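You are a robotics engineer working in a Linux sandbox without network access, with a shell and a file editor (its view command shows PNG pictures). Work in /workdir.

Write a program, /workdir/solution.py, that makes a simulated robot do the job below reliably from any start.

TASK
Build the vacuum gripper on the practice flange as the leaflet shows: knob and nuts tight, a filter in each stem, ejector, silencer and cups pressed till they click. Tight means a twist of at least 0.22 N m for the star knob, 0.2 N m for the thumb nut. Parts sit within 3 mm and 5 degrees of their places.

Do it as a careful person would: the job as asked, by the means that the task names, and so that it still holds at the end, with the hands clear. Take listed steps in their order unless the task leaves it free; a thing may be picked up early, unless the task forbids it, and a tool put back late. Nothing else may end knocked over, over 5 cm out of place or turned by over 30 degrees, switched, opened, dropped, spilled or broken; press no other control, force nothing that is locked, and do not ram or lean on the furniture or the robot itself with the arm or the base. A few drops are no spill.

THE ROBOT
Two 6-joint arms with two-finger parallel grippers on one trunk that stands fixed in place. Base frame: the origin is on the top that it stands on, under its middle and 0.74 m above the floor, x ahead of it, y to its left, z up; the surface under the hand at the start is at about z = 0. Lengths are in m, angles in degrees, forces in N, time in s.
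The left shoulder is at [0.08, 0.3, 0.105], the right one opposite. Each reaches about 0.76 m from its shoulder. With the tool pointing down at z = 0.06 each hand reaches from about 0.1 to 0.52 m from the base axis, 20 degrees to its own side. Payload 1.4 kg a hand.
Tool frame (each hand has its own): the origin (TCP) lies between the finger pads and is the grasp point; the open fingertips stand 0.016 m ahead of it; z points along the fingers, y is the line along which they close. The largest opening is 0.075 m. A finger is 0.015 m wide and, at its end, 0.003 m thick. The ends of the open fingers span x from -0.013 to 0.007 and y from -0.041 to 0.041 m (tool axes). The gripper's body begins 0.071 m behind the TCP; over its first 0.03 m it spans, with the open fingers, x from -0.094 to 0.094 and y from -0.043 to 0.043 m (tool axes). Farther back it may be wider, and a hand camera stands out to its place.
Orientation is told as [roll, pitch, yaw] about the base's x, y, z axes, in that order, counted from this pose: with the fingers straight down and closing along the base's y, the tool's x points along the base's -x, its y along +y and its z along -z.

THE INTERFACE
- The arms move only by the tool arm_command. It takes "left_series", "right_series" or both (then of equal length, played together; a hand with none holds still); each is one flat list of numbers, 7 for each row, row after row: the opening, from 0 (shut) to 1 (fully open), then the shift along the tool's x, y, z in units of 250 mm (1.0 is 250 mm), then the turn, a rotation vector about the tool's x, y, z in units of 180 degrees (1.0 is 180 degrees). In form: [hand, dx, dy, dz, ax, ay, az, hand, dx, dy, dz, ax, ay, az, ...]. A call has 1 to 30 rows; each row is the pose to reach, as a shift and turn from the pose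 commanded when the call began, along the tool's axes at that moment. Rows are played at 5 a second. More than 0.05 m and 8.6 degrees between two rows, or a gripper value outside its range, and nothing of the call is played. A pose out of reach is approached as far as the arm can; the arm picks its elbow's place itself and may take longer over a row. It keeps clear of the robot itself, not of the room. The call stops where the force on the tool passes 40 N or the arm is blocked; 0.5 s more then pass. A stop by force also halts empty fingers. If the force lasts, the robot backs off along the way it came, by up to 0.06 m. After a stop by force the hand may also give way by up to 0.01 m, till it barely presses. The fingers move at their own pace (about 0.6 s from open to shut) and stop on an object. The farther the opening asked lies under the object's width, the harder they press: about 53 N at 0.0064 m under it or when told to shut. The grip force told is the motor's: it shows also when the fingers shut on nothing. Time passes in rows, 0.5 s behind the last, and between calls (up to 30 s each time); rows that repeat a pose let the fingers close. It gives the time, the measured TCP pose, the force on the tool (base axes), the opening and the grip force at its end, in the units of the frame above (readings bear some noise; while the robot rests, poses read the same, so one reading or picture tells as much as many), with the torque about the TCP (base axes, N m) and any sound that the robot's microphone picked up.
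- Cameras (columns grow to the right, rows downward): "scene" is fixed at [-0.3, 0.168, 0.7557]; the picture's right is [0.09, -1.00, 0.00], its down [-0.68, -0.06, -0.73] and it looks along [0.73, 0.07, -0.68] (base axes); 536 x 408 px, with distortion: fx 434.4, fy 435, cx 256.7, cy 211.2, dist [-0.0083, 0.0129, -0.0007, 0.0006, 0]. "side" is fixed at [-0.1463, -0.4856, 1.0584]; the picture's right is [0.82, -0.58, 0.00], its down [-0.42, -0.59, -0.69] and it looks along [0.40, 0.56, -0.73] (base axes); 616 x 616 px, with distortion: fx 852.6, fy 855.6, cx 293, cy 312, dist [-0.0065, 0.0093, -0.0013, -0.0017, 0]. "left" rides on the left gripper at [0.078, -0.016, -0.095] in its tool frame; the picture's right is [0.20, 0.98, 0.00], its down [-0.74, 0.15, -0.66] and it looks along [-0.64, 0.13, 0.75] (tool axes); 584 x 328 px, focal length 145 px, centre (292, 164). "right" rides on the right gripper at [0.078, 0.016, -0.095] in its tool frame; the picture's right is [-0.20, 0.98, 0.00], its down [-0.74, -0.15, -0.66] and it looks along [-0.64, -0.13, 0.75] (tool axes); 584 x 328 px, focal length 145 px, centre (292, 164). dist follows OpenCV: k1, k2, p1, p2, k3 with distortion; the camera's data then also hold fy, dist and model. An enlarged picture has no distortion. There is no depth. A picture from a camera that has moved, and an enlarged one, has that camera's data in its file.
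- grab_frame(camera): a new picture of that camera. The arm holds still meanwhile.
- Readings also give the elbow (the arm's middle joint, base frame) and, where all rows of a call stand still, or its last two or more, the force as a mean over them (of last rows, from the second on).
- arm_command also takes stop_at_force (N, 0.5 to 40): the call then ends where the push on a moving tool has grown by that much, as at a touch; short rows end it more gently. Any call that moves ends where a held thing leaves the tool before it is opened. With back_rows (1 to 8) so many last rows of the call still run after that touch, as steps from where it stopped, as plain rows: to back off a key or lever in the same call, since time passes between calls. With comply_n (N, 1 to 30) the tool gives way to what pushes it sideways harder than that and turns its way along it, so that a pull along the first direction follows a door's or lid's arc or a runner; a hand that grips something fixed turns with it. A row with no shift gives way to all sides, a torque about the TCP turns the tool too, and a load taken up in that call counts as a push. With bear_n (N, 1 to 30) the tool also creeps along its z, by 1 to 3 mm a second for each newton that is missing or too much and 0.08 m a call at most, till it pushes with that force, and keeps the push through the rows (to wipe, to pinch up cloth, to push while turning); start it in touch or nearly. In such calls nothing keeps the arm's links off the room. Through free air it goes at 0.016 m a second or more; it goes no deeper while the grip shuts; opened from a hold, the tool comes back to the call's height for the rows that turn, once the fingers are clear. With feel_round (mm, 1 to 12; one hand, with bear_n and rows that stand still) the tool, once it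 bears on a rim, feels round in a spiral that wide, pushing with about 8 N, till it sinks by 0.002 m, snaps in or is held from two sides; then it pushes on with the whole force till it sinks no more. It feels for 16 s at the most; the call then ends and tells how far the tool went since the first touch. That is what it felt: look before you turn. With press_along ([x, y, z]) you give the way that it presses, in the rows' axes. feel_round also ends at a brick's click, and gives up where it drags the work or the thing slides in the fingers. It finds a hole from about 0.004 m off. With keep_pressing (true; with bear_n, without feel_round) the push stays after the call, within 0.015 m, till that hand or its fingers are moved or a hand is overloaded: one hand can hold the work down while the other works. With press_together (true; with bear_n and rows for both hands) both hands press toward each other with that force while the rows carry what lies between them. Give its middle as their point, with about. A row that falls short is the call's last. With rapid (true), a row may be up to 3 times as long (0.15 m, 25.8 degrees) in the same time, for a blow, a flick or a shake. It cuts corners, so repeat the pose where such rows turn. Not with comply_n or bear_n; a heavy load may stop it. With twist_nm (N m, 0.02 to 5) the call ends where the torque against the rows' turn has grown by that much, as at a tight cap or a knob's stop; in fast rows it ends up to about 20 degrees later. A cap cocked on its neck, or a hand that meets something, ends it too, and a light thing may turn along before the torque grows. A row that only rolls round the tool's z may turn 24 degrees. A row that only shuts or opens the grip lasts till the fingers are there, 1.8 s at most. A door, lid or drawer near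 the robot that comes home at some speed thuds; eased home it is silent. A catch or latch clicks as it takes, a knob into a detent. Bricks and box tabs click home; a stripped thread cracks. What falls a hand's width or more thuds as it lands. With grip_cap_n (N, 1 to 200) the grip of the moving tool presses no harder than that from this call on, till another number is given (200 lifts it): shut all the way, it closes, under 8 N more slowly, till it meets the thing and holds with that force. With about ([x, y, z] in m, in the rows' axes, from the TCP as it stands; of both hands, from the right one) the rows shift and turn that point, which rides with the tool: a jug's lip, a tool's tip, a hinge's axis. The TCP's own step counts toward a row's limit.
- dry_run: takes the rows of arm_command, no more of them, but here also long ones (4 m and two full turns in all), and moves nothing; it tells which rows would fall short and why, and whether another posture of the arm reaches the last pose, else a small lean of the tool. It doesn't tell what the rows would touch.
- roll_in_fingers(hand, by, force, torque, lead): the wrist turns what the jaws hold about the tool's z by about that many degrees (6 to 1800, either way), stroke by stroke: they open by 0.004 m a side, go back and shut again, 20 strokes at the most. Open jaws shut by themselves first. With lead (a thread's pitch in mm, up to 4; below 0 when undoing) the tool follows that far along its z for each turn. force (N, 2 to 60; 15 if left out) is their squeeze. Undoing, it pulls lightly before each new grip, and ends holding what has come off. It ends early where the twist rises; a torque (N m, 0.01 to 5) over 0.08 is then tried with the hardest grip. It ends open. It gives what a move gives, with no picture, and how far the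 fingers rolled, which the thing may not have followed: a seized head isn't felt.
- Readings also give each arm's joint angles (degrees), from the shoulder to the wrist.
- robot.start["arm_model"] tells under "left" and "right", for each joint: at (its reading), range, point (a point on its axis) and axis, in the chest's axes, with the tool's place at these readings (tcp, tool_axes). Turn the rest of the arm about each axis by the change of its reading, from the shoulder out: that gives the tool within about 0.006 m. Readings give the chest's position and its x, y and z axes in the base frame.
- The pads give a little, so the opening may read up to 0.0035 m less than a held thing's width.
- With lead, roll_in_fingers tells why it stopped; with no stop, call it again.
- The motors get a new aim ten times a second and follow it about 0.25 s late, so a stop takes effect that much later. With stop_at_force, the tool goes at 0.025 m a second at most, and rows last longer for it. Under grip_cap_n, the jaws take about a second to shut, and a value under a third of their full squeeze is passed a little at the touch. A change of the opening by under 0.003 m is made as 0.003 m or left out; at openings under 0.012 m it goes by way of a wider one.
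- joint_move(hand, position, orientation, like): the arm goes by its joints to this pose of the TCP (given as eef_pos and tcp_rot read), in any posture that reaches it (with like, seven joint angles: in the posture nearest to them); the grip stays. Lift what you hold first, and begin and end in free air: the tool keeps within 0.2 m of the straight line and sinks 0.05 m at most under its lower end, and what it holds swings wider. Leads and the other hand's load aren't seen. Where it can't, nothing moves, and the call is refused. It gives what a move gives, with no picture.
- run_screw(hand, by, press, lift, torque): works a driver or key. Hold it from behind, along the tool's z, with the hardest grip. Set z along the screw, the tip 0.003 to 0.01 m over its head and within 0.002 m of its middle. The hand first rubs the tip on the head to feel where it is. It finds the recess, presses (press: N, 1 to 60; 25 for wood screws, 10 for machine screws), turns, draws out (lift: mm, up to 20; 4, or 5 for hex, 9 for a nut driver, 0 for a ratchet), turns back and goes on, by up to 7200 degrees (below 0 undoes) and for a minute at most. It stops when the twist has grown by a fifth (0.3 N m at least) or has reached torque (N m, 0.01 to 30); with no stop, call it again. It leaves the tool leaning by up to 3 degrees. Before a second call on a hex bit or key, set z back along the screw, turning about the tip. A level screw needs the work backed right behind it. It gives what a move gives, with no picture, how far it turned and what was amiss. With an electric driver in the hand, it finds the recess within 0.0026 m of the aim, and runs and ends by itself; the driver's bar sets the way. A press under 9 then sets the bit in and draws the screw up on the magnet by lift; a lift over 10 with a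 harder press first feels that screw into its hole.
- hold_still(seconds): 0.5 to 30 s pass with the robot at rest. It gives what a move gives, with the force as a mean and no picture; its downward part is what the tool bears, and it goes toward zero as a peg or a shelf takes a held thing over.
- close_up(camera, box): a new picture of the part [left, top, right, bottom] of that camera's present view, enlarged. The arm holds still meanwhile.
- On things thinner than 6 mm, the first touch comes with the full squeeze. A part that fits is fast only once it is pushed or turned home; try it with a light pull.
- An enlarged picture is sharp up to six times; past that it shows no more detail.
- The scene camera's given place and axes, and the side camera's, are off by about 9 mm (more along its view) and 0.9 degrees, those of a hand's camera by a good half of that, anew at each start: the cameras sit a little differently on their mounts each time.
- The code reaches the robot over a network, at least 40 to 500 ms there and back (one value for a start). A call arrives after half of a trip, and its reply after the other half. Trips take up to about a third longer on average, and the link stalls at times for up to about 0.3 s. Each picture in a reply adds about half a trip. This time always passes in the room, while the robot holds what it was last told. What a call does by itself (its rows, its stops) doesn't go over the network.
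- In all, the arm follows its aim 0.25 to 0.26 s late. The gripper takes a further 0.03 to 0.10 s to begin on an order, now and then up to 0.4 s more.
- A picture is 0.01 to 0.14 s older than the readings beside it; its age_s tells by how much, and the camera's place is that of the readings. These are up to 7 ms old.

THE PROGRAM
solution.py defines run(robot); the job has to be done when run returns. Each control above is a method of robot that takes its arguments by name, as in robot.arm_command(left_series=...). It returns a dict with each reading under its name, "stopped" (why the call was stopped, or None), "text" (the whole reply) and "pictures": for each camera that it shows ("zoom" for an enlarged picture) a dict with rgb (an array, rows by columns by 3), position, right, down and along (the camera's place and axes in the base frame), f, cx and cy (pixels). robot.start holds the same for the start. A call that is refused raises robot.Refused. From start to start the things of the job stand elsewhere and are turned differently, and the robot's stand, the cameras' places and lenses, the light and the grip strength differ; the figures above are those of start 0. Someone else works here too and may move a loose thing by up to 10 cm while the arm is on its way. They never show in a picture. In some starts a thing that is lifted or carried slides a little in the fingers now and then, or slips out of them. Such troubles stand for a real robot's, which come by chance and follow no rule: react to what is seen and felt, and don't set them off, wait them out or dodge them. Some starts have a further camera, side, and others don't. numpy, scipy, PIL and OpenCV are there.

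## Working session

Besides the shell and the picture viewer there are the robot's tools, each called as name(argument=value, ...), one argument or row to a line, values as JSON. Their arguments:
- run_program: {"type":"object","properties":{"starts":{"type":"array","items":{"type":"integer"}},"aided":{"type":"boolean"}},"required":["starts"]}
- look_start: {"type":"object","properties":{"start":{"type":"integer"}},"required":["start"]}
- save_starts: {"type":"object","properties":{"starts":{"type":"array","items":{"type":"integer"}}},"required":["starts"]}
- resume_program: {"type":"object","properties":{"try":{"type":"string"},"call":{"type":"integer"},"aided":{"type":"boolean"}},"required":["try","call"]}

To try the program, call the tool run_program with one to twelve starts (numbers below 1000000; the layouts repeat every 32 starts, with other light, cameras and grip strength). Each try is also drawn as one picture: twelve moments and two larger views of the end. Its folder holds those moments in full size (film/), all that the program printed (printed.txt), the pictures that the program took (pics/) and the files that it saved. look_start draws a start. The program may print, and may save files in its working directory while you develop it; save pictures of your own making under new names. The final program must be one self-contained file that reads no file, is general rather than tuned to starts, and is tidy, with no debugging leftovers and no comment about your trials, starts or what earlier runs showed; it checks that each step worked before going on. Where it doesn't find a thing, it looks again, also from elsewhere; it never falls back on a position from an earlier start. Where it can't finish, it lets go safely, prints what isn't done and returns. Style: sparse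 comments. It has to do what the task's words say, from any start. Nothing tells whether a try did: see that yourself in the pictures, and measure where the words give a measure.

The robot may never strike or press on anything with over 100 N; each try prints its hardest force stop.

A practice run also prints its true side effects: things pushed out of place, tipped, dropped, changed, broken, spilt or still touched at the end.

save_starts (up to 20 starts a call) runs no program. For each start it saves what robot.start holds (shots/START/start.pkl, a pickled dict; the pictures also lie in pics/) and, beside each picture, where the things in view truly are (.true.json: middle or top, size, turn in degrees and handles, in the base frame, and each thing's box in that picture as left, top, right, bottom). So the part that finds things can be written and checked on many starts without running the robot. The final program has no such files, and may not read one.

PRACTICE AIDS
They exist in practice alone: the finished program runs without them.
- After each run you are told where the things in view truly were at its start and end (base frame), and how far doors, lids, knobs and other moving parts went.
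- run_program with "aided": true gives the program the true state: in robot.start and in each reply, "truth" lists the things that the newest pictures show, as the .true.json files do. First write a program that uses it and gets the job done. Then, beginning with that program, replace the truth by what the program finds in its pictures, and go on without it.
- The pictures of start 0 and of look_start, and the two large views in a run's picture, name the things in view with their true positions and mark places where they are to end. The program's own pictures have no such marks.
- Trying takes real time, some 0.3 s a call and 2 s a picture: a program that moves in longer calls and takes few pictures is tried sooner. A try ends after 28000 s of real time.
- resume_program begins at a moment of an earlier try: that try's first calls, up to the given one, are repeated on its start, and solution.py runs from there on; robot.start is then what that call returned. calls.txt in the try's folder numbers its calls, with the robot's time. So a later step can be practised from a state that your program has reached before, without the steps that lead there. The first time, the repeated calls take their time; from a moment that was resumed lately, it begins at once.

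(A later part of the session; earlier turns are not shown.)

```bash
cd /workdir; ls; wc -l src/*.py sim.py; cat b.sh; cat src/kin.py src/shapes.py
```

```text
__pycache__
_all.py
b.sh
build.sh
cal.py
cal0.pkl
calls.py
devlib.py
dumps
err0.pkl
found.pkl
last.sh
lay.pkl
lay.py
mont.py
old
pics
refine.py
replay.py
runs
shots
sim.py
solution.py
src
start0
t.py
tfind.py
v
w0.pkl
world0.py
   250 src/arm.py
    92 src/dbg.py
   105 src/find.py
   216 src/job.py
   158 src/kin.py
   143 src/plan.py
   150 src/room.py
   163 src/shapes.py
   280 src/skills.py
   271 src/vision.py
   204 src/world.py
   230 sim.py
  2262 total
#!/bin/bash
cd /workdir/src; cat $(for n in kin shapes vision world room arm find plan skills job dbg "$@"; do echo $n.py; done) > ../solution.py; python3 -m py_compile ../solution.py
import collections
import contextlib
import itertools
import math

import cv2
import numpy as np
from scipy.spatial.transform import Rotation

DOWN = np.diag([-1.0, 1.0, -1.0])
UP = np.array([0.0, 0.0, 1.0])


class Trouble(Exception):
    pass


# ---------------------------------------------------------------- poses and the arm's geometry

def rot(v):
    return cv2.Rodrigues(np.array(v, float))[0]


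def rotvec(R):
    return Rotation.from_matrix(R).as_rotvec()


def rx(a):
    c, s = math.cos(a), math.sin(a)
    return np.array([[1, 0, 0], [0, c, -s], [0, s, c]])


def ry(a):
    c, s = math.cos(a), math.sin(a)
    return np.array([[c, 0, s], [0, 1, 0], [-s, 0, c]])


def rz(a):
    c, s = math.cos(a), math.sin(a)
    return np.array([[c, -s, 0], [s, c, 0], [0, 0, 1]])


def pose(p=(0, 0, 0), R=None):
    T = np.eye(4)
    T[:3, 3] = p
    if R is not None:
        T[:3, :3] = R
    return T


def inv(T):
    return pose(-T[:3, :3].T @ T[:3, 3], T[:3, :3].T)


def apply(T, P):
    return np.asarray(P, float) @ T[:3, :3].T + T[:3, 3]


def unit(v):
    return np.asarray(v, float) / np.linalg.norm(v)


def wrap(a):
    return (a + math.pi) % (2 * math.pi) - math.pi


def rpy_to_R(rpy):
    return Rotation.from_euler('xyz', rpy, degrees=True).as_matrix() @ DOWN


def yaw_of(T):
    return math.atan2(T[1, 0], T[0, 0])


def lean_of(T):
    return math.acos(max(-1.0, min(1.0, T[2, 2])))


def raised(T, height):
    return pose(T[:3, 3] + height * UP, T[:3, :3])


def nudged(T, x, pivot=None):
    """A pose shifted by x[:3] and turned by x[3:] about the pivot, both in base axes."""
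    pivot = T[:3, 3] if pivot is None else pivot
    R = rot(x[3:6])
    return pose(pivot + x[:3] + R @ (T[:3, 3] - pivot), R @ T[:3, :3])


def gap(A, B):
    return np.r_[B[:3, 3] - A[:3, 3], rotvec(B[:3, :3] @ A[:3, :3].T)]


def between(A, B, share):
    return nudged(A, share * gap(A, B))


def tool_axes(heading, tilt):
    """Fingers closing level, leaning by tilt from straight down toward the heading."""
    return rz(heading) @ ry(-tilt) @ DOWN


# Joint vector: turn, shoulder, elbow, wrist pitch, wrist yaw, roll; radians, the same sense on both arms.
SIDE = {'left': 1, 'right': -1}
UPPER, FORE, FORE_BEND = 0.264, 0.25224, math.atan2(0.06, 0.245)
WRIST, HAND, CRANK = 0.074, 0.1663, 0.044
LOW = np.radians([-148, -88, 16, -88, -88, -118])
HIGH = np.radians([148, 118, 175, 88, 88, 118])


def foot(hand):
    return np.array([0.06, 0.3 * SIDE[hand], 0.105])


def joints_of(hand, angles):
    a, s = np.radians(angles), SIDE[hand]
    return np.array([-s * a[0], a[1], a[3], a[4], s * (a[5] - math.pi / 2), s * a[6]])


def chain(hand, q):
    """Points on the six joint axes, the axes, and the tool's pose."""
    R1 = rz(q[0])
    shoulder = foot(hand) + 0.02 * R1[:, 0]
    elbow = shoulder + UPPER * (R1 @ ry(q[1]))[:, 2]
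    wrist = elbow + FORE * (R1 @ ry(q[1] + q[2] - FORE_BEND))[:, 2]
    R4 = R1 @ ry(q[1] + q[2] + q[3])
    cross = wrist + WRIST * R4[:, 2]
    R5 = R4 @ rx(-q[4])
    R6 = R5 @ rz(-q[5])
    T = pose(cross + R6 @ [CRANK, 0, HAND], R6)
    points = np.array([foot(hand), shoulder, elbow, wrist, cross, cross])
    axes = np.array([UP, R1[:, 1], R1[:, 1], R1[:, 1], -R4[:, 0], -R5[:, 2]])
    return points, axes, T


def forward(hand, q):
    return chain(hand, q)[2]


def inverse(hand, T):
    """Joint vector for a tool pose (limits unchecked), or None if it lies too far."""
    R = T[:3, :3]
    c = T[:3, 3] - R @ [CRANK, 0, HAND] - foot(hand)
    q0 = math.atan2(c[1], c[0])
    L = rz(-q0) @ R
    q4 = math.asin(max(-1.0, min(1.0, L[1, 2])))
    pitch = math.atan2(L[0, 2], L[2, 2]) % (2 * math.pi)
    E = (ry(pitch) @ rx(-q4)).T @ L
    q5 = -math.atan2(E[1, 0], E[0, 0])
    r = math.hypot(c[0], c[1]) - 0.02 - WRIST * math.sin(pitch)
    h = c[2] - WRIST * math.cos(pitch)
    cos = (r * r + h * h - UPPER ** 2 - FORE ** 2) / (2 * UPPER * FORE)
    if abs(cos) > 1:
        return None
    bend = math.acos(cos)
    q1 = math.atan2(r, h) - math.atan2(FORE * math.sin(bend), UPPER + FORE * math.cos(bend))
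    q2 = bend + FORE_BEND
    return np.array([q0, q1, q2, pitch - q1 - q2, q4, q5])


# ---------------------------------------------------------------- shapes of the parts (mm in, metres kept)

MM = 0.001
STEP = 1.6 * MM


def circle(x, y, z, r, step=STEP):
    a = np.linspace(0, 2 * math.pi, max(20, int(2 * math.pi * r / step)), endpoint=False)
    c, s = np.cos(a), np.sin(a)
    return np.stack([x + r * c, y + r * s, z + 0 * a], 1), np.stack([-s, c, 0 * a], 1)


def segment(a, b, step=STEP):
    a, b = np.asarray(a, float), np.asarray(b, float)
    n = max(1, int(np.linalg.norm(b - a) / step))
    return a + np.outer((np.arange(n) + 0.5) / n, b - a), np.tile(unit(b - a), (n, 1))


def joined(curves):
    return tuple(np.concatenate(column) for column in zip(*curves))


class Round:
    """An upright turned piece, given as (radius, height) pairs from below."""

    def __init__(self, cue, profile, at=(0, 0)):
        self.cue = cue
        self.r, self.z = np.array(profile, float).T * MM
        self.x, self.y = np.array(at, float) * MM
        self.z0, self.z1 = self.z[0], self.z[-1]
        self.centre = np.array([self.x, self.y, (self.z0 + self.z1) / 2])
        self.corner = self.r.max()
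        self.half = np.full(2, self.corner)
        self.size = math.hypot(self.corner, (self.z1 - self.z0) / 2)
        self.rims = [circle(self.x, self.y, z, r) for r, z in zip(self.r, self.z)]
        self.outline = joined(self.rims)

    def inside(self, P):
        return np.hypot(P[..., 0] - self.x, P[..., 1] - self.y) < np.interp(P[..., 2], self.z, self.r)

    def edges(self, eye):
        curves = list(self.rims)
        away, bearing = math.hypot(eye[0] - self.x, eye[1] - self.y), math.atan2(eye[1] - self.y, eye[0] - self.x)
        for r0, z0, r1, z1 in zip(self.r, self.z, self.r[1:], self.z[1:]):
            reach = r0 + (r1 - r0) * (eye[2] - z0) / (z1 - z0)
            if z1 - z0 > 2.5 * MM and abs(reach) < away:
                for sign in (-1, 1):
                    a = bearing + sign * math.acos(reach / away)
                    c, s = math.cos(a), math.sin(a)
                    curves.append(segment([self.x + r0 * c, self.y + r0 * s, z0], [self.x + r1 * c, self.y + r1 * s, z1]))
        return joined(curves)


class Slab:
    """A level plate with rounded corners."""

    def __init__(self, cue, length, width, z0, z1, corner=0.0, at=(0, 0), step=2.5):
        self.cue = cue
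        self.half = np.array([length, width]) * MM / 2
        self.z0, self.z1, self.corner = z0 * MM, z1 * MM, corner * MM
        self.centre = np.array([*at, (z0 + z1) / 2]) * MM
        self.size = math.hypot(*self.half, (self.z1 - self.z0) / 2)
        (a, b), (c, d) = self.half, self.half - self.corner
        curves = []
        for z in (self.z0, self.z1):
            for s in (-1, 1):
                curves += [segment([-c, s * b, z], [c, s * b, z], step * MM), segment([s * a, -d, z], [s * a, d, z], step * MM)]
            if corner > 2:
                P, T = circle(0, 0, z, self.corner)
                curves.append((P + np.sign(P) * [c, d, 0], T))
        P, T = joined(curves)
        self.outline = P + [*self.centre[:2], 0], T

    def inside(self, P):
        d = np.maximum(np.abs(P[..., :2] - self.centre[:2]) - self.half + self.corner, 0)
        return np.hypot(d[..., 0], d[..., 1]) <= self.corner

    def edges(self, eye):
        return self.outline


class Wedge:
    """A piece of oblong section, given as rows (z, x0, x1, y0, y1)."""

    def __init__(self, cue, rows):
        self.cue = cue
        self.z, *self.sides = np.array(rows, float).T * MM
        self.z0, self.z1 = self.z[0], self.z[-1]
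        x0, x1, y0, y1 = self.sides
        ribs = np.array([np.stack([x, y, self.z], 1) for x, y in ((x0, y0), (x1, y0), (x1, y1), (x0, y1))])
        self.centre = (ribs.min((0, 1)) + ribs.max((0, 1))) / 2
        self.size = np.linalg.norm(ribs - self.centre, axis=2).max()
        self.outline = joined([segment(a, b, MM) for rib in ribs for a, b in zip(rib, rib[1:])]
                              + [segment(ribs[k - 1, -1], ribs[k, -1], 0.3 * MM) for k in range(4)])

    def inside(self, P):
        x0, x1, y0, y1 = (np.interp(P[..., 2], self.z, side) for side in self.sides)
        return (P[..., 0] > x0) & (P[..., 0] < x1) & (P[..., 1] > y0) & (P[..., 1] < y1)

    def edges(self, eye):
        return self.outline


class Shape:
    """Solid pieces, and marks: level circles (cue of their inside, x, y, z, radius)."""

    def __init__(self, solids, marks=()):
        self.solids = solids
        self.bottom, self.top = min(s.z0 for s in solids), max(s.z1 for s in solids)
        self.points = np.vstack([s.outline[0][::5] for s in solids])
        self.radius = np.hypot(self.points[:, 0], self.points[:, 1]).max()
        self.marks = []
        for cue, *place in marks:
            x, y, z, r = np.array(place, float) * MM
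            P, T = circle(x, y, z, r)
            self.marks.append((cue, P, T, np.cross(T, UP)))


CORNERS = [(i, j) for i in (-1, 1) for j in (-1, 1)]
STEM_AT, STUD_AT, PORT_AT = (87, 50), 87, 45
FLANGE_TOP, FRAME_THICK, COLLAR, KEEPER_THICK, TRAY_TOP, REST_TOP = 42, 16, 4, 8, 14, 12

FINGER = [(-68, -94, 6.5, 2.5, 25), (-50, -94, 6.5, 2.5, 23), (-38, -58.5, 6.5, 2.1, 16.2), (-17.6, -35.5, 6.5, 0.75, 7.5),
          (12, -7.4, 6.5, -0.1, 2.05), (13, -6.4, 5.5, -0.1, 1.9)]


def finger(sign):
    rows = [(z, x0, x1, *sorted((sign * y0, sign * y1))) for z, x0, x1, y0, y1 in FINGER]
    return Shape([Wedge(None, rows[:3]), Wedge('dark', rows[2:4]), Wedge('dark', rows[3:])])


# Each part's origin is the middle of the face that it rests on once built in.
SHAPES = {
    'finger+': finger(1), 'finger-': finger(-1),
    'palm': Shape([Slab(None, 106, 92, -89, -61, 0, (-44, 0)), Round(None, [(29, -165), (29, -89)], (-44, 0))]),
    'flange': Shape(
        [Slab('dark', 129.4, 99.5, 0, 7.8), Round('light', [(34, 7.8), (34, 20.6), (28, 31)]),
         Round('any', [(31.5, 34.3), (31.5, 42)]), Round('any', [(4, 42), (4, 71.4), (3.2, 72.2)]),
         Round('any', [(3, 42), (3, 52), (1.5, 54)], (0, -16))],
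        [('light', 54.2 * i, 39.2 * j, 10.2, 4.4) for i, j in CORNERS] + [('any', 0, 0, 42, 31.5)]),
    'frame': Shape(
        [Slab('blue', 150, 48, 0, 16)] + [Slab('blue', 34, 136, 0, 16, 8, (s * STUD_AT, 0)) for s in (-1, 1)]
        + [Round('any', [(3, 16), (3, 39.2), (2.3, 40)], (s * STUD_AT, 0)) for s in (-1, 1)],
        [('hole', i * STEM_AT[0], j * STEM_AT[1], 16, 8.2) for i, j in CORNERS]
        + [('yellow', -PORT_AT, 0, 16.1, 13), ('blue', -PORT_AT, 0, 16.1, 6.2), ('red', PORT_AT, 0, 16.1, 15),
           ('blue', PORT_AT, 0, 16.1, 8.2), ('hole', 0, 0, 16, 4.3), ('hole', 0, -16, 16, 3.3)]),
    'keeper': Shape([Slab('dark', 33.8, 135.7, 0, 8, 6)], [('any', 0, s * STEM_AT[1], 8, 11.4) for s in (-1, 1)] + [('hole', 0, 0, 8, 3.3)]),
    'tray': Shape([Slab('wood', 240, 100, 0, 14, step=4)]),
    'plinth': Shape([Slab(None, 74, 204, 0, 12, step=10)]),
    'leaflet': Shape([Slab(None, 580, 320, -150, 0, step=50)]),
    'wall': Shape([Slab(None, 3000, 200, 0, 1200, step=200)]),
    'stem': Shape([Round(None, [(8, -10), (8, 0)]), Round('any', [(14, 0), (14, 4)]), Round('any', [(11, 4), (11, 38.8), (9.9, 40)])],
                  [('hole', 0, 0, 39.3, 6.35), ('any', 0, 0, 4, 14)]),
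    'filter': Shape([Round('white', [(6, 0), (6, 23.4), (5.3, 24)])]),
    'silencer': Shape([Round(None, [(6, -10), (6, 0)]), Round('yellow', [(9, 0), (9, 29.8), (7, 32)])]),
    'ejector': Shape([Round(None, [(8, -10), (8, 0)]), Round('red', [(11, 0), (11, 29.3), (9, 31.5)]),
                      Round('dark', [(6.4, 31.5), (6.4, 36.8), (5.4, 37.8)])]),
    'knob': Shape([Round('dark', [(10, 0), (10, 6)]), Round('dark', [(17.1, 6), (17.1, 16)])], [('hole', 0, 0, 16, 4.3)]),
    'nut': Shape([Round('yellow', [(8.1, 0), (8.1, 6)]), Round('yellow', [(12.1, 6), (12.6, 7), (12.6, 15), (12.1, 16)])], [('hole', 0, 0, 16, 3.3)]),
    'cup': Shape([Round('green', [(14.9, 0), (14.9, 12), (19, 16.5), (20, 18.5), (19.8, 20.5), (13.5, 26.5), (21.5, 34.5), (21.5, 35)])]),
}
```

```bash
cd /workdir; cat src/vision.py src/world.py
```

```text
# ---------------------------------------------------------------- fitting shapes to pictures

# Weights on red, green and blue under which a thing reads higher than what lies around it; the colours come first,
# and the last two may read higher or lower.
CUES = {'blue': (-1, 0, 1), 'green': (-0.5, 1, -0.5), 'yellow': (0.5, 0.5, -1), 'wood': (1.2, 0, -1.2), 'red': (1, -1, 0),
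        'dark': (-0.33, -0.33, -0.33), 'hole': (-0.4, -0.4, -0.6), 'light': (0.33, 0.33, 0.33), 'white': (0.2, 0.2, 0.8),
        'any': (0.33, 0.33, 0.33)}
CUE_NAMES = list(CUES)
DARK, WHITE, ANY = (CUE_NAMES.index(name) for name in ('dark', 'white', 'any'))


class Body:
    """A shape at a pose."""

    def __init__(self, kind, T):
        self.kind, self.T, self.shape = kind, T, SHAPES[kind]

    def pieces(self):
        return [apply(self.T, s.outline[0]) for s in self.shape.solids]


def table_white(rgb):
    px = rgb.reshape(-1, 3)[::7].astype(float)
    level = px.mean(1)
    px = px[(np.ptp(px, axis=1) < 0.25 * level) & (level > 0.55 * np.percentile(level, 90))]
    return np.median(px, axis=0)


class View:
    def __init__(self, picture, white=None):
        self.rgb = picture['rgb']
        self.h, self.w = self.rgb.shape[:2]
        self.f = np.array([picture['f'], picture.get('fy') or picture['f']], float)
        self.c = np.array([picture['cx'], picture['cy']], float) - 0.5
        dist = picture.get('dist')
        if dist is not None and np.any(dist):
            K = np.array([[self.f[0], 0, self.c[0]], [0, self.f[1], self.c[1]], [0, 0, 1]])
            self.rgb = cv2.undistort(self.rgb, K, np.array(dist, float))
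        u, _, v = np.linalg.svd(np.array([picture['right'], picture['down'], picture['along']], float).T)
        self.T = pose(picture['position'], u @ v)
        self.white = table_white(self.rgb) if white is None else white
        self.image = (self.rgb / self.white).astype(np.float32)
        self.blocked = np.zeros((self.h, self.w), bool)
        self.slopes = {}

    def pixels(self, C):
        return C[..., :2] / np.maximum(C[..., 2:], 1e-3) * self.f + self.c

    def project(self, P):
        return self.pixels(apply(inv(self.T), P))

    def rays(self, uv):
        d = (np.asarray(uv, float) - self.c) / self.f
        return np.concatenate([d, np.ones_like(d[..., :1])], -1) @ self.T[:3, :3].T

    def on_level(self, uv, z):
        d = self.rays(uv)
        return self.T[:3, 3] + d * ((z - self.T[2, 3]) / np.minimum(d[..., 2:], -1e-3))

    def free(self, uv, margin=2):
        u, v = uv[..., 0], uv[..., 1]
        ok = (u > margin) & (v > margin) & (u < self.w - 1 - margin) & (v < self.h - 1 - margin)
        return ok & ~self.blocked[np.clip(v, 0, self.h - 1).astype(int), np.clip(u, 0, self.w - 1).astype(int)]

    def outlines(self, groups):
        """A mask of the convex outlines of groups of points."""
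        mask, back = np.zeros((self.h, self.w), np.uint8), inv(self.T)
        for points in groups:
            C = apply(back, points)
            C = C[C[:, 2] > 0.02]
            if len(C) > 2:
                cv2.fillConvexPoly(mask, cv2.convexHull(np.clip(self.pixels(C), -3e4, 3e4).round().astype(np.int32)), 1)
        return mask > 0

    def slope(self, cue, blur):
        """Gradient of a cue, scaled so that a sharp step reads as its height."""
        if (cue, blur) not in self.slopes:
            g = cv2.GaussianBlur(self.image @ np.float32(CUES[CUE_NAMES[cue]]), (0, 0), blur)
            k = 2.5 * math.hypot(blur, 1.0) / 8
            self.slopes[cue, blur] = np.dstack([cv2.Sobel(g, -1, 1, 0), cv2.Sobel(g, -1, 0, 1)]) * k
        return self.slopes[cue, blur]

    def falls(self, uv, normal, cues, blur):
        """How much each sample's cue falls along its normal; uv is samples by trials by 2."""
        out = np.zeros(uv.shape[:2], np.float32)
        for cue in np.unique(cues):
            pick = cues == cue
            g = cv2.remap(self.slope(cue, blur), uv[pick].astype(np.float32), None, cv2.INTER_LINEAR)
            n = normal[pick][:, None, :].astype(np.float32)
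            along = -(g[..., 0] * n[..., 0] + g[..., 1] * n[..., 1])
            across = np.abs(g[..., 0] * n[..., 1] - g[..., 1] * n[..., 0])
            out[pick] = np.maximum((np.abs(along) if cue >= WHITE else along) - 0.7 * across, 0)
        return out


def first_hits(things, eye, dirs):
    """For rays eye + t * dirs: t of the first solid met, and a number for its thing and cue."""
    depth, owner = np.full(len(dirs), np.inf), np.full(len(dirs), -1)
    steps = np.linspace(0.002, 0.998, 24)
    for k, thing in enumerate(things):
        back = inv(thing.T)
        e, D = apply(back, eye), dirs @ back[:3, :3].T
        dd = (D * D).sum(1)
        for solid in thing.shape.solids:
            mid = D @ (solid.centre - e) / dd
            half = solid.size ** 2 - ((e + D * mid[:, None] - solid.centre) ** 2).sum(1)
            near = np.flatnonzero((half > 0) & (mid > 0))
            if not len(near):
                continue
            d, half, mid = D[near], np.sqrt(half[near] / dd[near]), mid[near]
            dz = np.where(np.abs(d[:, 2]) < 1e-6, 1e-6, d[:, 2])
            ta, tb = (solid.z0 - e[2]) / dz, (solid.z1 - e[2]) / dz
            lo, hi = np.maximum(np.minimum(ta, tb), mid - half), np.minimum(np.maximum(ta, tb), mid + half)
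            t = lo[:, None] + (hi - lo)[:, None] * steps
            t = np.where(solid.inside(e + d[:, None] * t[..., None]) & (hi > lo)[:, None], t, np.inf).min(1)
            nearer = t < depth[near]
            depth[near[nearer]] = t[nearer]
            owner[near[nearer]] = 16 * k + (CUE_NAMES.index(solid.cue) if solid.cue else 15)
    return depth, owner


def visible_edges(view, thing, scene, most=500):
    """The thing's edges that the view shows: points in its own frame, outward normals in the picture, cues."""
    things = [thing] + [t for t in scene if t is not thing]
    eye, to_camera = view.T[:3, 3], inv(view.T) @ thing.T
    own_eye = apply(inv(thing.T), eye)
    parts = [(s.cue, *s.edges(own_eye), None) for s in thing.shape.solids if s.cue] + thing.shape.marks
    P, T = joined([p[1:3] for p in parts])
    cues = np.concatenate([np.full(len(p[1]), CUE_NAMES.index(p[0])) for p in parts])
    out = np.concatenate([np.zeros_like(p[1]) if p[3] is None else p[3] for p in parts])
    C = apply(to_camera, P)
    uv = view.pixels(C)
    keep = (C[:, 2] > 0.02) & view.free(uv)
    P, T, cues, out, C, uv = (a[keep] for a in (P, T, cues, out, C, uv))
    if not len(P):
        return P, uv, cues
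    along = view.pixels(apply(to_camera, P + 1e-4 * T)) - uv
    normal = along[:, ::-1] * [1, -1] / (np.linalg.norm(along, axis=1, keepdims=True) + 1e-9)
    side = normal * (0.45 * MM * view.f[0] / C[:, 2:])
    depth, owner = first_hits(things, eye, view.rays(np.concatenate([uv - side, uv + side])))
    depth, owner = depth.reshape(2, -1), owner.reshape(2, -1)
    is_mark = out.any(1)
    mine = owner == cues
    grain = 5 * MM * C[:, 2] / np.linalg.norm(C, axis=1)
    behind = np.where(mine[0], depth[1], depth[0]) > C[:, 2] - 0.3 * grain
    front = np.where(mine[0], depth[0], depth[1]) > C[:, 2] - 2 * grain
    beyond = np.where(mine[0], owner[1], owner[0])
    beyond = np.where(beyond < 0, 15, beyond % 16)
    outline = (mine[0] != mine[1]) & behind & front & ((beyond != cues) | (cues == ANY))
    keep = np.where(is_mark, (depth.min(0) > C[:, 2] - 0.5 * grain) & (own_eye[2] > P[:, 2]), outline)
    outward = ((view.pixels(apply(to_camera, P + 1e-4 * out)) - uv) * normal).sum(1) > 0
    borrow = ~is_mark & np.isin(cues, (DARK, WHITE)) & (beyond < DARK)
    normal = normal * np.where(np.where(is_mark, outward, mine[0]) != borrow, 1, -1)[:, None]
    cues = np.where(borrow, beyond, cues)
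    keep = np.flatnonzero(keep)
    if len(keep) > most:
        keep = keep[np.linspace(0, len(keep) - 1, most).astype(int)]
    return P[keep], normal[keep], cues[keep]


def pixel_motion(view, P):
    """Pixels of world points and their change with the points' places."""
    C = apply(inv(view.T), P)
    A = np.zeros((len(P), 2, 3))
    A[:, 0, 0], A[:, 1, 1] = view.f[0] / C[:, 2], view.f[1] / C[:, 2]
    A[:, :, 2] = -view.f * C[:, :2] / C[:, 2:] ** 2
    return view.pixels(C), A @ view.T[:3, :3].T


def twist_motion(A, arms):
    return np.concatenate([A, np.cross(arms[:, None, :], A)], 2)


def strength(fall):
    fall = np.maximum(fall - 0.02, 0)
    return fall / (fall + 0.08)


def search(view, uv, normal, cues, J, trials=1500):
    """The change x (unit normal prior) whose pixel shifts J x put the most samples on edges."""
    rng = np.random.default_rng(0)
    if len(uv) > 260:
        pick = np.linspace(0, len(uv) - 1, 260).astype(int)
        uv, normal, cues, J = uv[pick], normal[pick], cues[pick], J[pick]
    _, gain, axes = np.linalg.svd(J.reshape(-1, J.shape[2]) / math.sqrt(len(J)), full_matrices=False)
    X = rng.normal(size=(trials, len(gain))) * np.where(np.arange(len(gain)) < 2, 1.3, 0.8) @ axes
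    X[0] = 0
    blur = min([b for b in (1, 1.5, 2, 3, 4, 6) if b > gain[0] / 8] + [8])
    while True:
        moved = uv[:, None] + np.moveaxis(J @ X.T, 2, 1)
        score = strength(view.falls(moved, normal, cues, blur)).mean(0) - 0.004 * (X * X).sum(1)
        best = X[np.argsort(-score)[:12]]
        if blur == 1 and len(X) < trials:
            return best[0]
        scatter = np.minimum(1.0 * blur / np.maximum(gain, 1e-6), 0.5)
        X = np.repeat(best, 40, 0) + (rng.normal(size=(480, len(gain))) * scatter) @ axes
        X[::40] = best
        blur = max([b for b in (1.5, 2, 3, 4, 6) if b < 0.7 * blur] + [1])


def settle(view, uv, normal, cues, J, x, pulls):
    """Robust least squares from the change x on: the new x, its covariance, and which samples lie on edges."""
    offsets = np.arange(-5, 5.01, 0.5)
    fall = view.falls(uv[:, None] + normal[:, None] * offsets[:, None], normal, cues, 1)
    a, b, c = fall[:, :-2], fall[:, 1:-1], fall[:, 2:]
    peak = np.where((b >= a) & (b > c) & (b > 0.35 * fall.max(1, keepdims=True)), strength(b), 0)
    where = offsets[1:-1] + 0.25 * (a - c) / np.minimum(a - 2 * b + c, -1e-6)
    N = (normal[:, :, None] * J).sum(1)
    share = min(1.0, 60 / len(uv))
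    step = np.zeros(len(x))
    rows = np.arange(len(uv))
    for width in (2.5, 2.0, 1.5, 1.2, 1.0, 1.0):
        like = peak / (1 + ((where - (N @ step)[:, None]) / width) ** 2) ** 2
        k = like.argmax(1)
        weight, target = like[rows, k] * pulls, np.where(like[rows, k] > 0, where[rows, k], 0)
        H = N.T @ (N * (weight * share / 0.5 ** 2)[:, None]) + np.eye(len(x))
        step = np.linalg.solve(H, N.T @ (weight * share / 0.5 ** 2 * target) - x)
    found = (peak[rows, k] > 0.25) & (np.abs(target - N @ step) < 1.5)
    return x + step, np.linalg.inv(H), found


class Fit:
    """Moves bodies by spread @ x (six rows each: shift and turn; x is unit normal) till their edges meet the picture's.
    A body's support is the share of its visible edges that were found; bodies with little support don't pull."""

    def __init__(self, view, bodies, spread, others=(), wide=True):
        self.view, self.bodies, scene = view, bodies, list(bodies) + list(others)
        self.spreads = spread.reshape(len(bodies), 6, -1)
        self.starts = [b.T for b in bodies]
        self.x, self.cov = np.zeros(spread.shape[1]), np.eye(spread.shape[1])
        self.support, self.count = np.zeros(len(bodies)), np.zeros(len(bodies), int)
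        pulls = np.ones(len(bodies))
        for turn in range(3):
            if turn < 2:
                self.edges = [visible_edges(view, b, scene) for b in bodies]
            uv, normal, cues, J, whose = self.samples()
            if len(uv) < 8:
                return
            if turn == 0 and wide:
                self.place(search(view, uv, normal, cues, J))
                continue
            x, self.cov, self.found = settle(view, uv, normal, cues, J, self.x, pulls[whose])
            self.place(x)
            self.count = np.bincount(whose, minlength=len(bodies))
            self.support = np.bincount(whose, self.found, len(bodies)) / np.maximum(self.count, 1)
            pulls = self.support > 0.25

    def sound(self):
        pulls = self.support > 0.25
        found = self.support[pulls] @ self.count[pulls]
        return found >= max(20, 0.55 * self.count[pulls].sum(), 0.25 * self.count.sum())

    def place(self, x):
        self.x = x
        for body, start, spread in zip(self.bodies, self.starts, self.spreads):
            body.T = nudged(start, spread @ x)

    def samples(self):
        out = []
        for k, (body, spread, (P, normal, cues)) in enumerate(zip(self.bodies, self.spreads, self.edges)):
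            P = apply(body.T, P)
            uv, A = pixel_motion(self.view, P)
            out.append((uv, normal, cues, twist_motion(A, P - body.T[:3, 3]) @ spread, np.full(len(P), k)))
        return joined(out)


def spread(xy=0.0, z=0.0, tilt=0.0, yaw=0.0):
    """Spread of a pose, from mm and degrees."""
    return np.diag([xy * MM, xy * MM, z * MM, *np.radians([tilt, tilt, yaw])])


# ---------------------------------------------------------------- one Kalman filter over arms, cameras and things

class Node:
    """A pose, local to a parent's; its six error terms are a shift and a turn in the parent's axes."""
    size = 6

    def __init__(self, local, parent=None):
        self.local, self.parent = local, parent

    @property
    def T(self):
        return self.local if self.parent is None else self.parent.T @ self.local

    @property
    def p(self):
        return self.T[:3, 3]

    def motion(self, n, at):
        """Shift (of the point at) and turn of this node for each term of the state."""
        J = np.zeros((6, n)) if self.parent is None else self.parent.motion(n, at)
        R = np.eye(3) if self.parent is None else self.parent.T[:3, :3]
        J[:, self.terms] = np.hstack([np.vstack([R, 0 * R]), turns(R.T, at - self.p)])
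        return J

    def correct(self, x):
        self.local = nudged(self.local, x)


def turns(axes, arms):
    return np.hstack([np.cross(axes, arms), axes]).T


class Thing(Node):
    def __init__(self, kind, local, parent=None):
        super().__init__(local, parent)
        self.kind, self.shape = kind, SHAPES[kind]

    def body(self):
        return Body(self.kind, self.T)


class Camera(Node):
    def __init__(self, name, picture, parent=None):
        self.name, self.lens = name, View(picture)
        self.mount = self.lens.T if parent is None else inv(parent.read) @ self.lens.T
        super().__init__(self.mount, parent)

    def box(self, points, most):
        """The part of the picture that holds the points, enlarged so many times at most."""
        lens = self.lens
        size = np.array([lens.w, lens.h])
        uv = np.clip(lens.pixels(apply(inv(self.T), points)), 0, size)
        extent = size * np.clip((np.ptp(uv, axis=0) / size).max(), 1 / most, 1)
        corner = np.clip((uv.min(0) + uv.max(0) - extent) / 2, 0, size - extent)
        return [int(round(v)) for v in (*corner, *(corner + extent))]


MID = np.radians([0, 45, 80, 45, 0, 0])
STRAIGHTEST = math.radians(30)
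MASSES = np.array([[0, 0, 0, 0], [1, 0.8, 0.4, 0.7], [0, 1.4, 0.7, 1.2], [0, 0, 2.4, 4.2], [0, 0, 0, 10], [0, 0, 0, 0]])
WOBBLE = np.diag(spread(0.9, 0.8, 0.2, 0.2))


class Tool(Node):
    """The true tool pose. Terms: a shift that the joints make up, the base's lean, the joints' offsets,
    gains and sags, and a wobble that fades as the arm moves."""
    size = 30
    prior = np.concatenate([np.diag(spread(3.5, 3.5, 0.8, 0.6)), np.radians([1.0, 1.0, 1.2, 2.5, 1.8, 2]), np.full(6, 0.004),
                            np.radians([0, 0.7, 0.7, 0.7, 0.5, 0]), WOBBLE])

    def __init__(self, hand, read, q):
        super().__init__(None)
        self.hand, self.values = hand, np.zeros(self.size)
        self.set_reading(read, q)

    def first_spread(self):
        """Whatever the joints' errors, the tool starts within millimetres of its reading."""
        S = np.diag(self.prior)
        S[:3, 3:24] -= self.own_motion(self.p)[:3, 3:24] * self.prior[3:24]
        return S

    def joint_terms(self, q):
        points, axes, T = chain(self.hand, q)
        J = turns(axes, T[:3, 3] - points)
        shift = np.linalg.solve(J.T @ J + 0.011 ** 2 * np.eye(6), J.T[:, :3])
        arms = MASSES @ np.vstack([points[2:5], apply(T, [-CRANK, 0, -0.1])]) - MASSES.sum(1)[:, None] * points
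        sag = arms[:, 0] * axes[:, 1] - arms[:, 1] * axes[:, 0]
        return np.hstack([shift, np.zeros((6, 3)), np.eye(6), np.diag(q - MID), np.diag(sag)])

    def true_joints(self, q):
        return q + self.joint_terms(q) @ self.values[:24]

    def model(self, q):
        T = forward(self.hand, self.true_joints(q))
        return nudged(nudged(T, np.r_[0, 0, 0, self.values[3:6]], foot(self.hand)), self.values[24:])

    def set_reading(self, read, q):
        self.read, self.q = read, q
        self.local = self.model(q) @ inv(forward(self.hand, q)) @ read

    def joints_for(self, T):
        """The joint readings at which the tool truly has this pose, or None."""
        goal = inverse(self.hand, nudged(nudged(T, -self.values[24:]), np.r_[0, 0, 0, -self.values[3:6]], foot(self.hand)))
        if goal is None or goal[2] < STRAIGHTEST:
            return None
        q = goal + max(0, 0.8 - goal[2]) * np.array([0, -0.5, 1, -0.5, 0, 0])
        for _ in range(12):
            miss = goal - self.true_joints(q)
            q = q + miss
            if np.abs(miss).max() < 3e-4:
                return q
        return None

    def own_motion(self, at):
        points, axes, _ = chain(self.hand, self.true_joints(self.q))
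        J = turns(axes, at - points) @ self.joint_terms(self.q)
        J[:, 3:6] = turns(np.eye(3), at - foot(self.hand))
        return np.hstack([J, np.eye(6)[:, :3], turns(np.eye(3), at - self.p)])

    def motion(self, n, at):
        J = np.zeros((6, n))
        J[:, self.terms] = self.own_motion(at)
        return J

    def correct(self, x):
        self.values = self.values + x
        self.set_reading(self.read, self.q)


class Belief:
    def __init__(self):
        self.nodes, self.P = [], np.zeros((0, 0))

    def add(self, node, spread):
        n = len(self.P)
        node.terms = slice(n, n + node.size)
        self.nodes.append(node)
        self.P = np.pad(self.P, (0, node.size))
        self.loosen(node, spread)
        return node

    def loosen(self, node, spread):
        self.P[node.terms, node.terms] += spread @ spread.T

    def remove(self, node):
        keep = np.r_[:node.terms.start, node.terms.stop:len(self.P)]
        self.P, self.nodes = self.P[np.ix_(keep, keep)], [n for n in self.nodes if n is not node]
        for later in self.nodes:
            if later.terms.start > node.terms.start:
                later.terms = slice(later.terms.start - node.size, later.terms.stop - node.size)

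    def sighted(self, node, camera, oblong):
        """A new node on the table was placed by a camera's picture, so it shares that camera's errors."""
        J, sight = camera.motion(len(self.P), node.p), node.p - camera.p
        A = np.eye(len(self.P))
        A[node.terms] += np.vstack([J[:3] - np.outer(sight / sight[2], J[2]), 0 * J[:2], oblong * J[5]])
        self.P = A @ self.P @ A.T

    def attach(self, node, parent, local, spread):
        node.parent, node.local = parent, local
        self.P[node.terms], self.P[:, node.terms] = 0, 0
        self.loosen(node, spread)

    def moved(self, tool, read, q):
        way = np.abs(q - tool.q) @ [0.45, 0.45, 0.35, 0.2, 0.15, 0.08]
        keep = math.exp(-way / 0.25 - 0.03 * min(1.0, way / 0.002))
        wobble = slice(tool.terms.stop - 6, tool.terms.stop)
        self.P[wobble] *= keep
        self.P[:, wobble] *= keep
        self.P[wobble, wobble] += np.diag((1 - keep ** 2) * WOBBLE ** 2)
        tool.values[-6:] *= keep
        tool.set_reading(read, q)

    def relative(self, node, other):
        n = len(self.P)
        return node.motion(n, node.p) - other.motion(n, node.p)

    def doubt(self, node, other):
        """How far, at one sigma, a node's place may be off as seen from another."""
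        J = self.relative(node, other)[:3]
        return math.sqrt(np.linalg.eigvalsh(J @ self.P @ J.T)[-1])

    def fit(self, view, things, others, wide):
        """Fits things to a view within the present doubt; the result can then be accepted."""
        camera = view.camera
        view.T = camera.T
        J = np.vstack([self.relative(t, camera) for t in things])
        C = J @ self.P @ J.T
        for k, thing in enumerate(things):
            sight = np.r_[thing.p - camera.p, 0, 0, 0]
            floor = spread(0.08, 0.08, 0.1, 0.05)
            C[6 * k:6 * k + 6, 6 * k:6 * k + 6] += floor @ floor + np.outer(sight, sight) * 0.002 ** 2
        root = np.linalg.cholesky(C)
        fit = Fit(view, [t.body() for t in things], root, others, wide)
        fit.gain = np.linalg.solve(root, J @ self.P).T
        return fit

    def accept(self, fit):
        x = fit.gain @ fit.x
        self.P = self.P - fit.gain @ (np.eye(len(fit.x)) - fit.cov) @ fit.gain.T
        for node in self.nodes:
            node.correct(x[node.terms])
```

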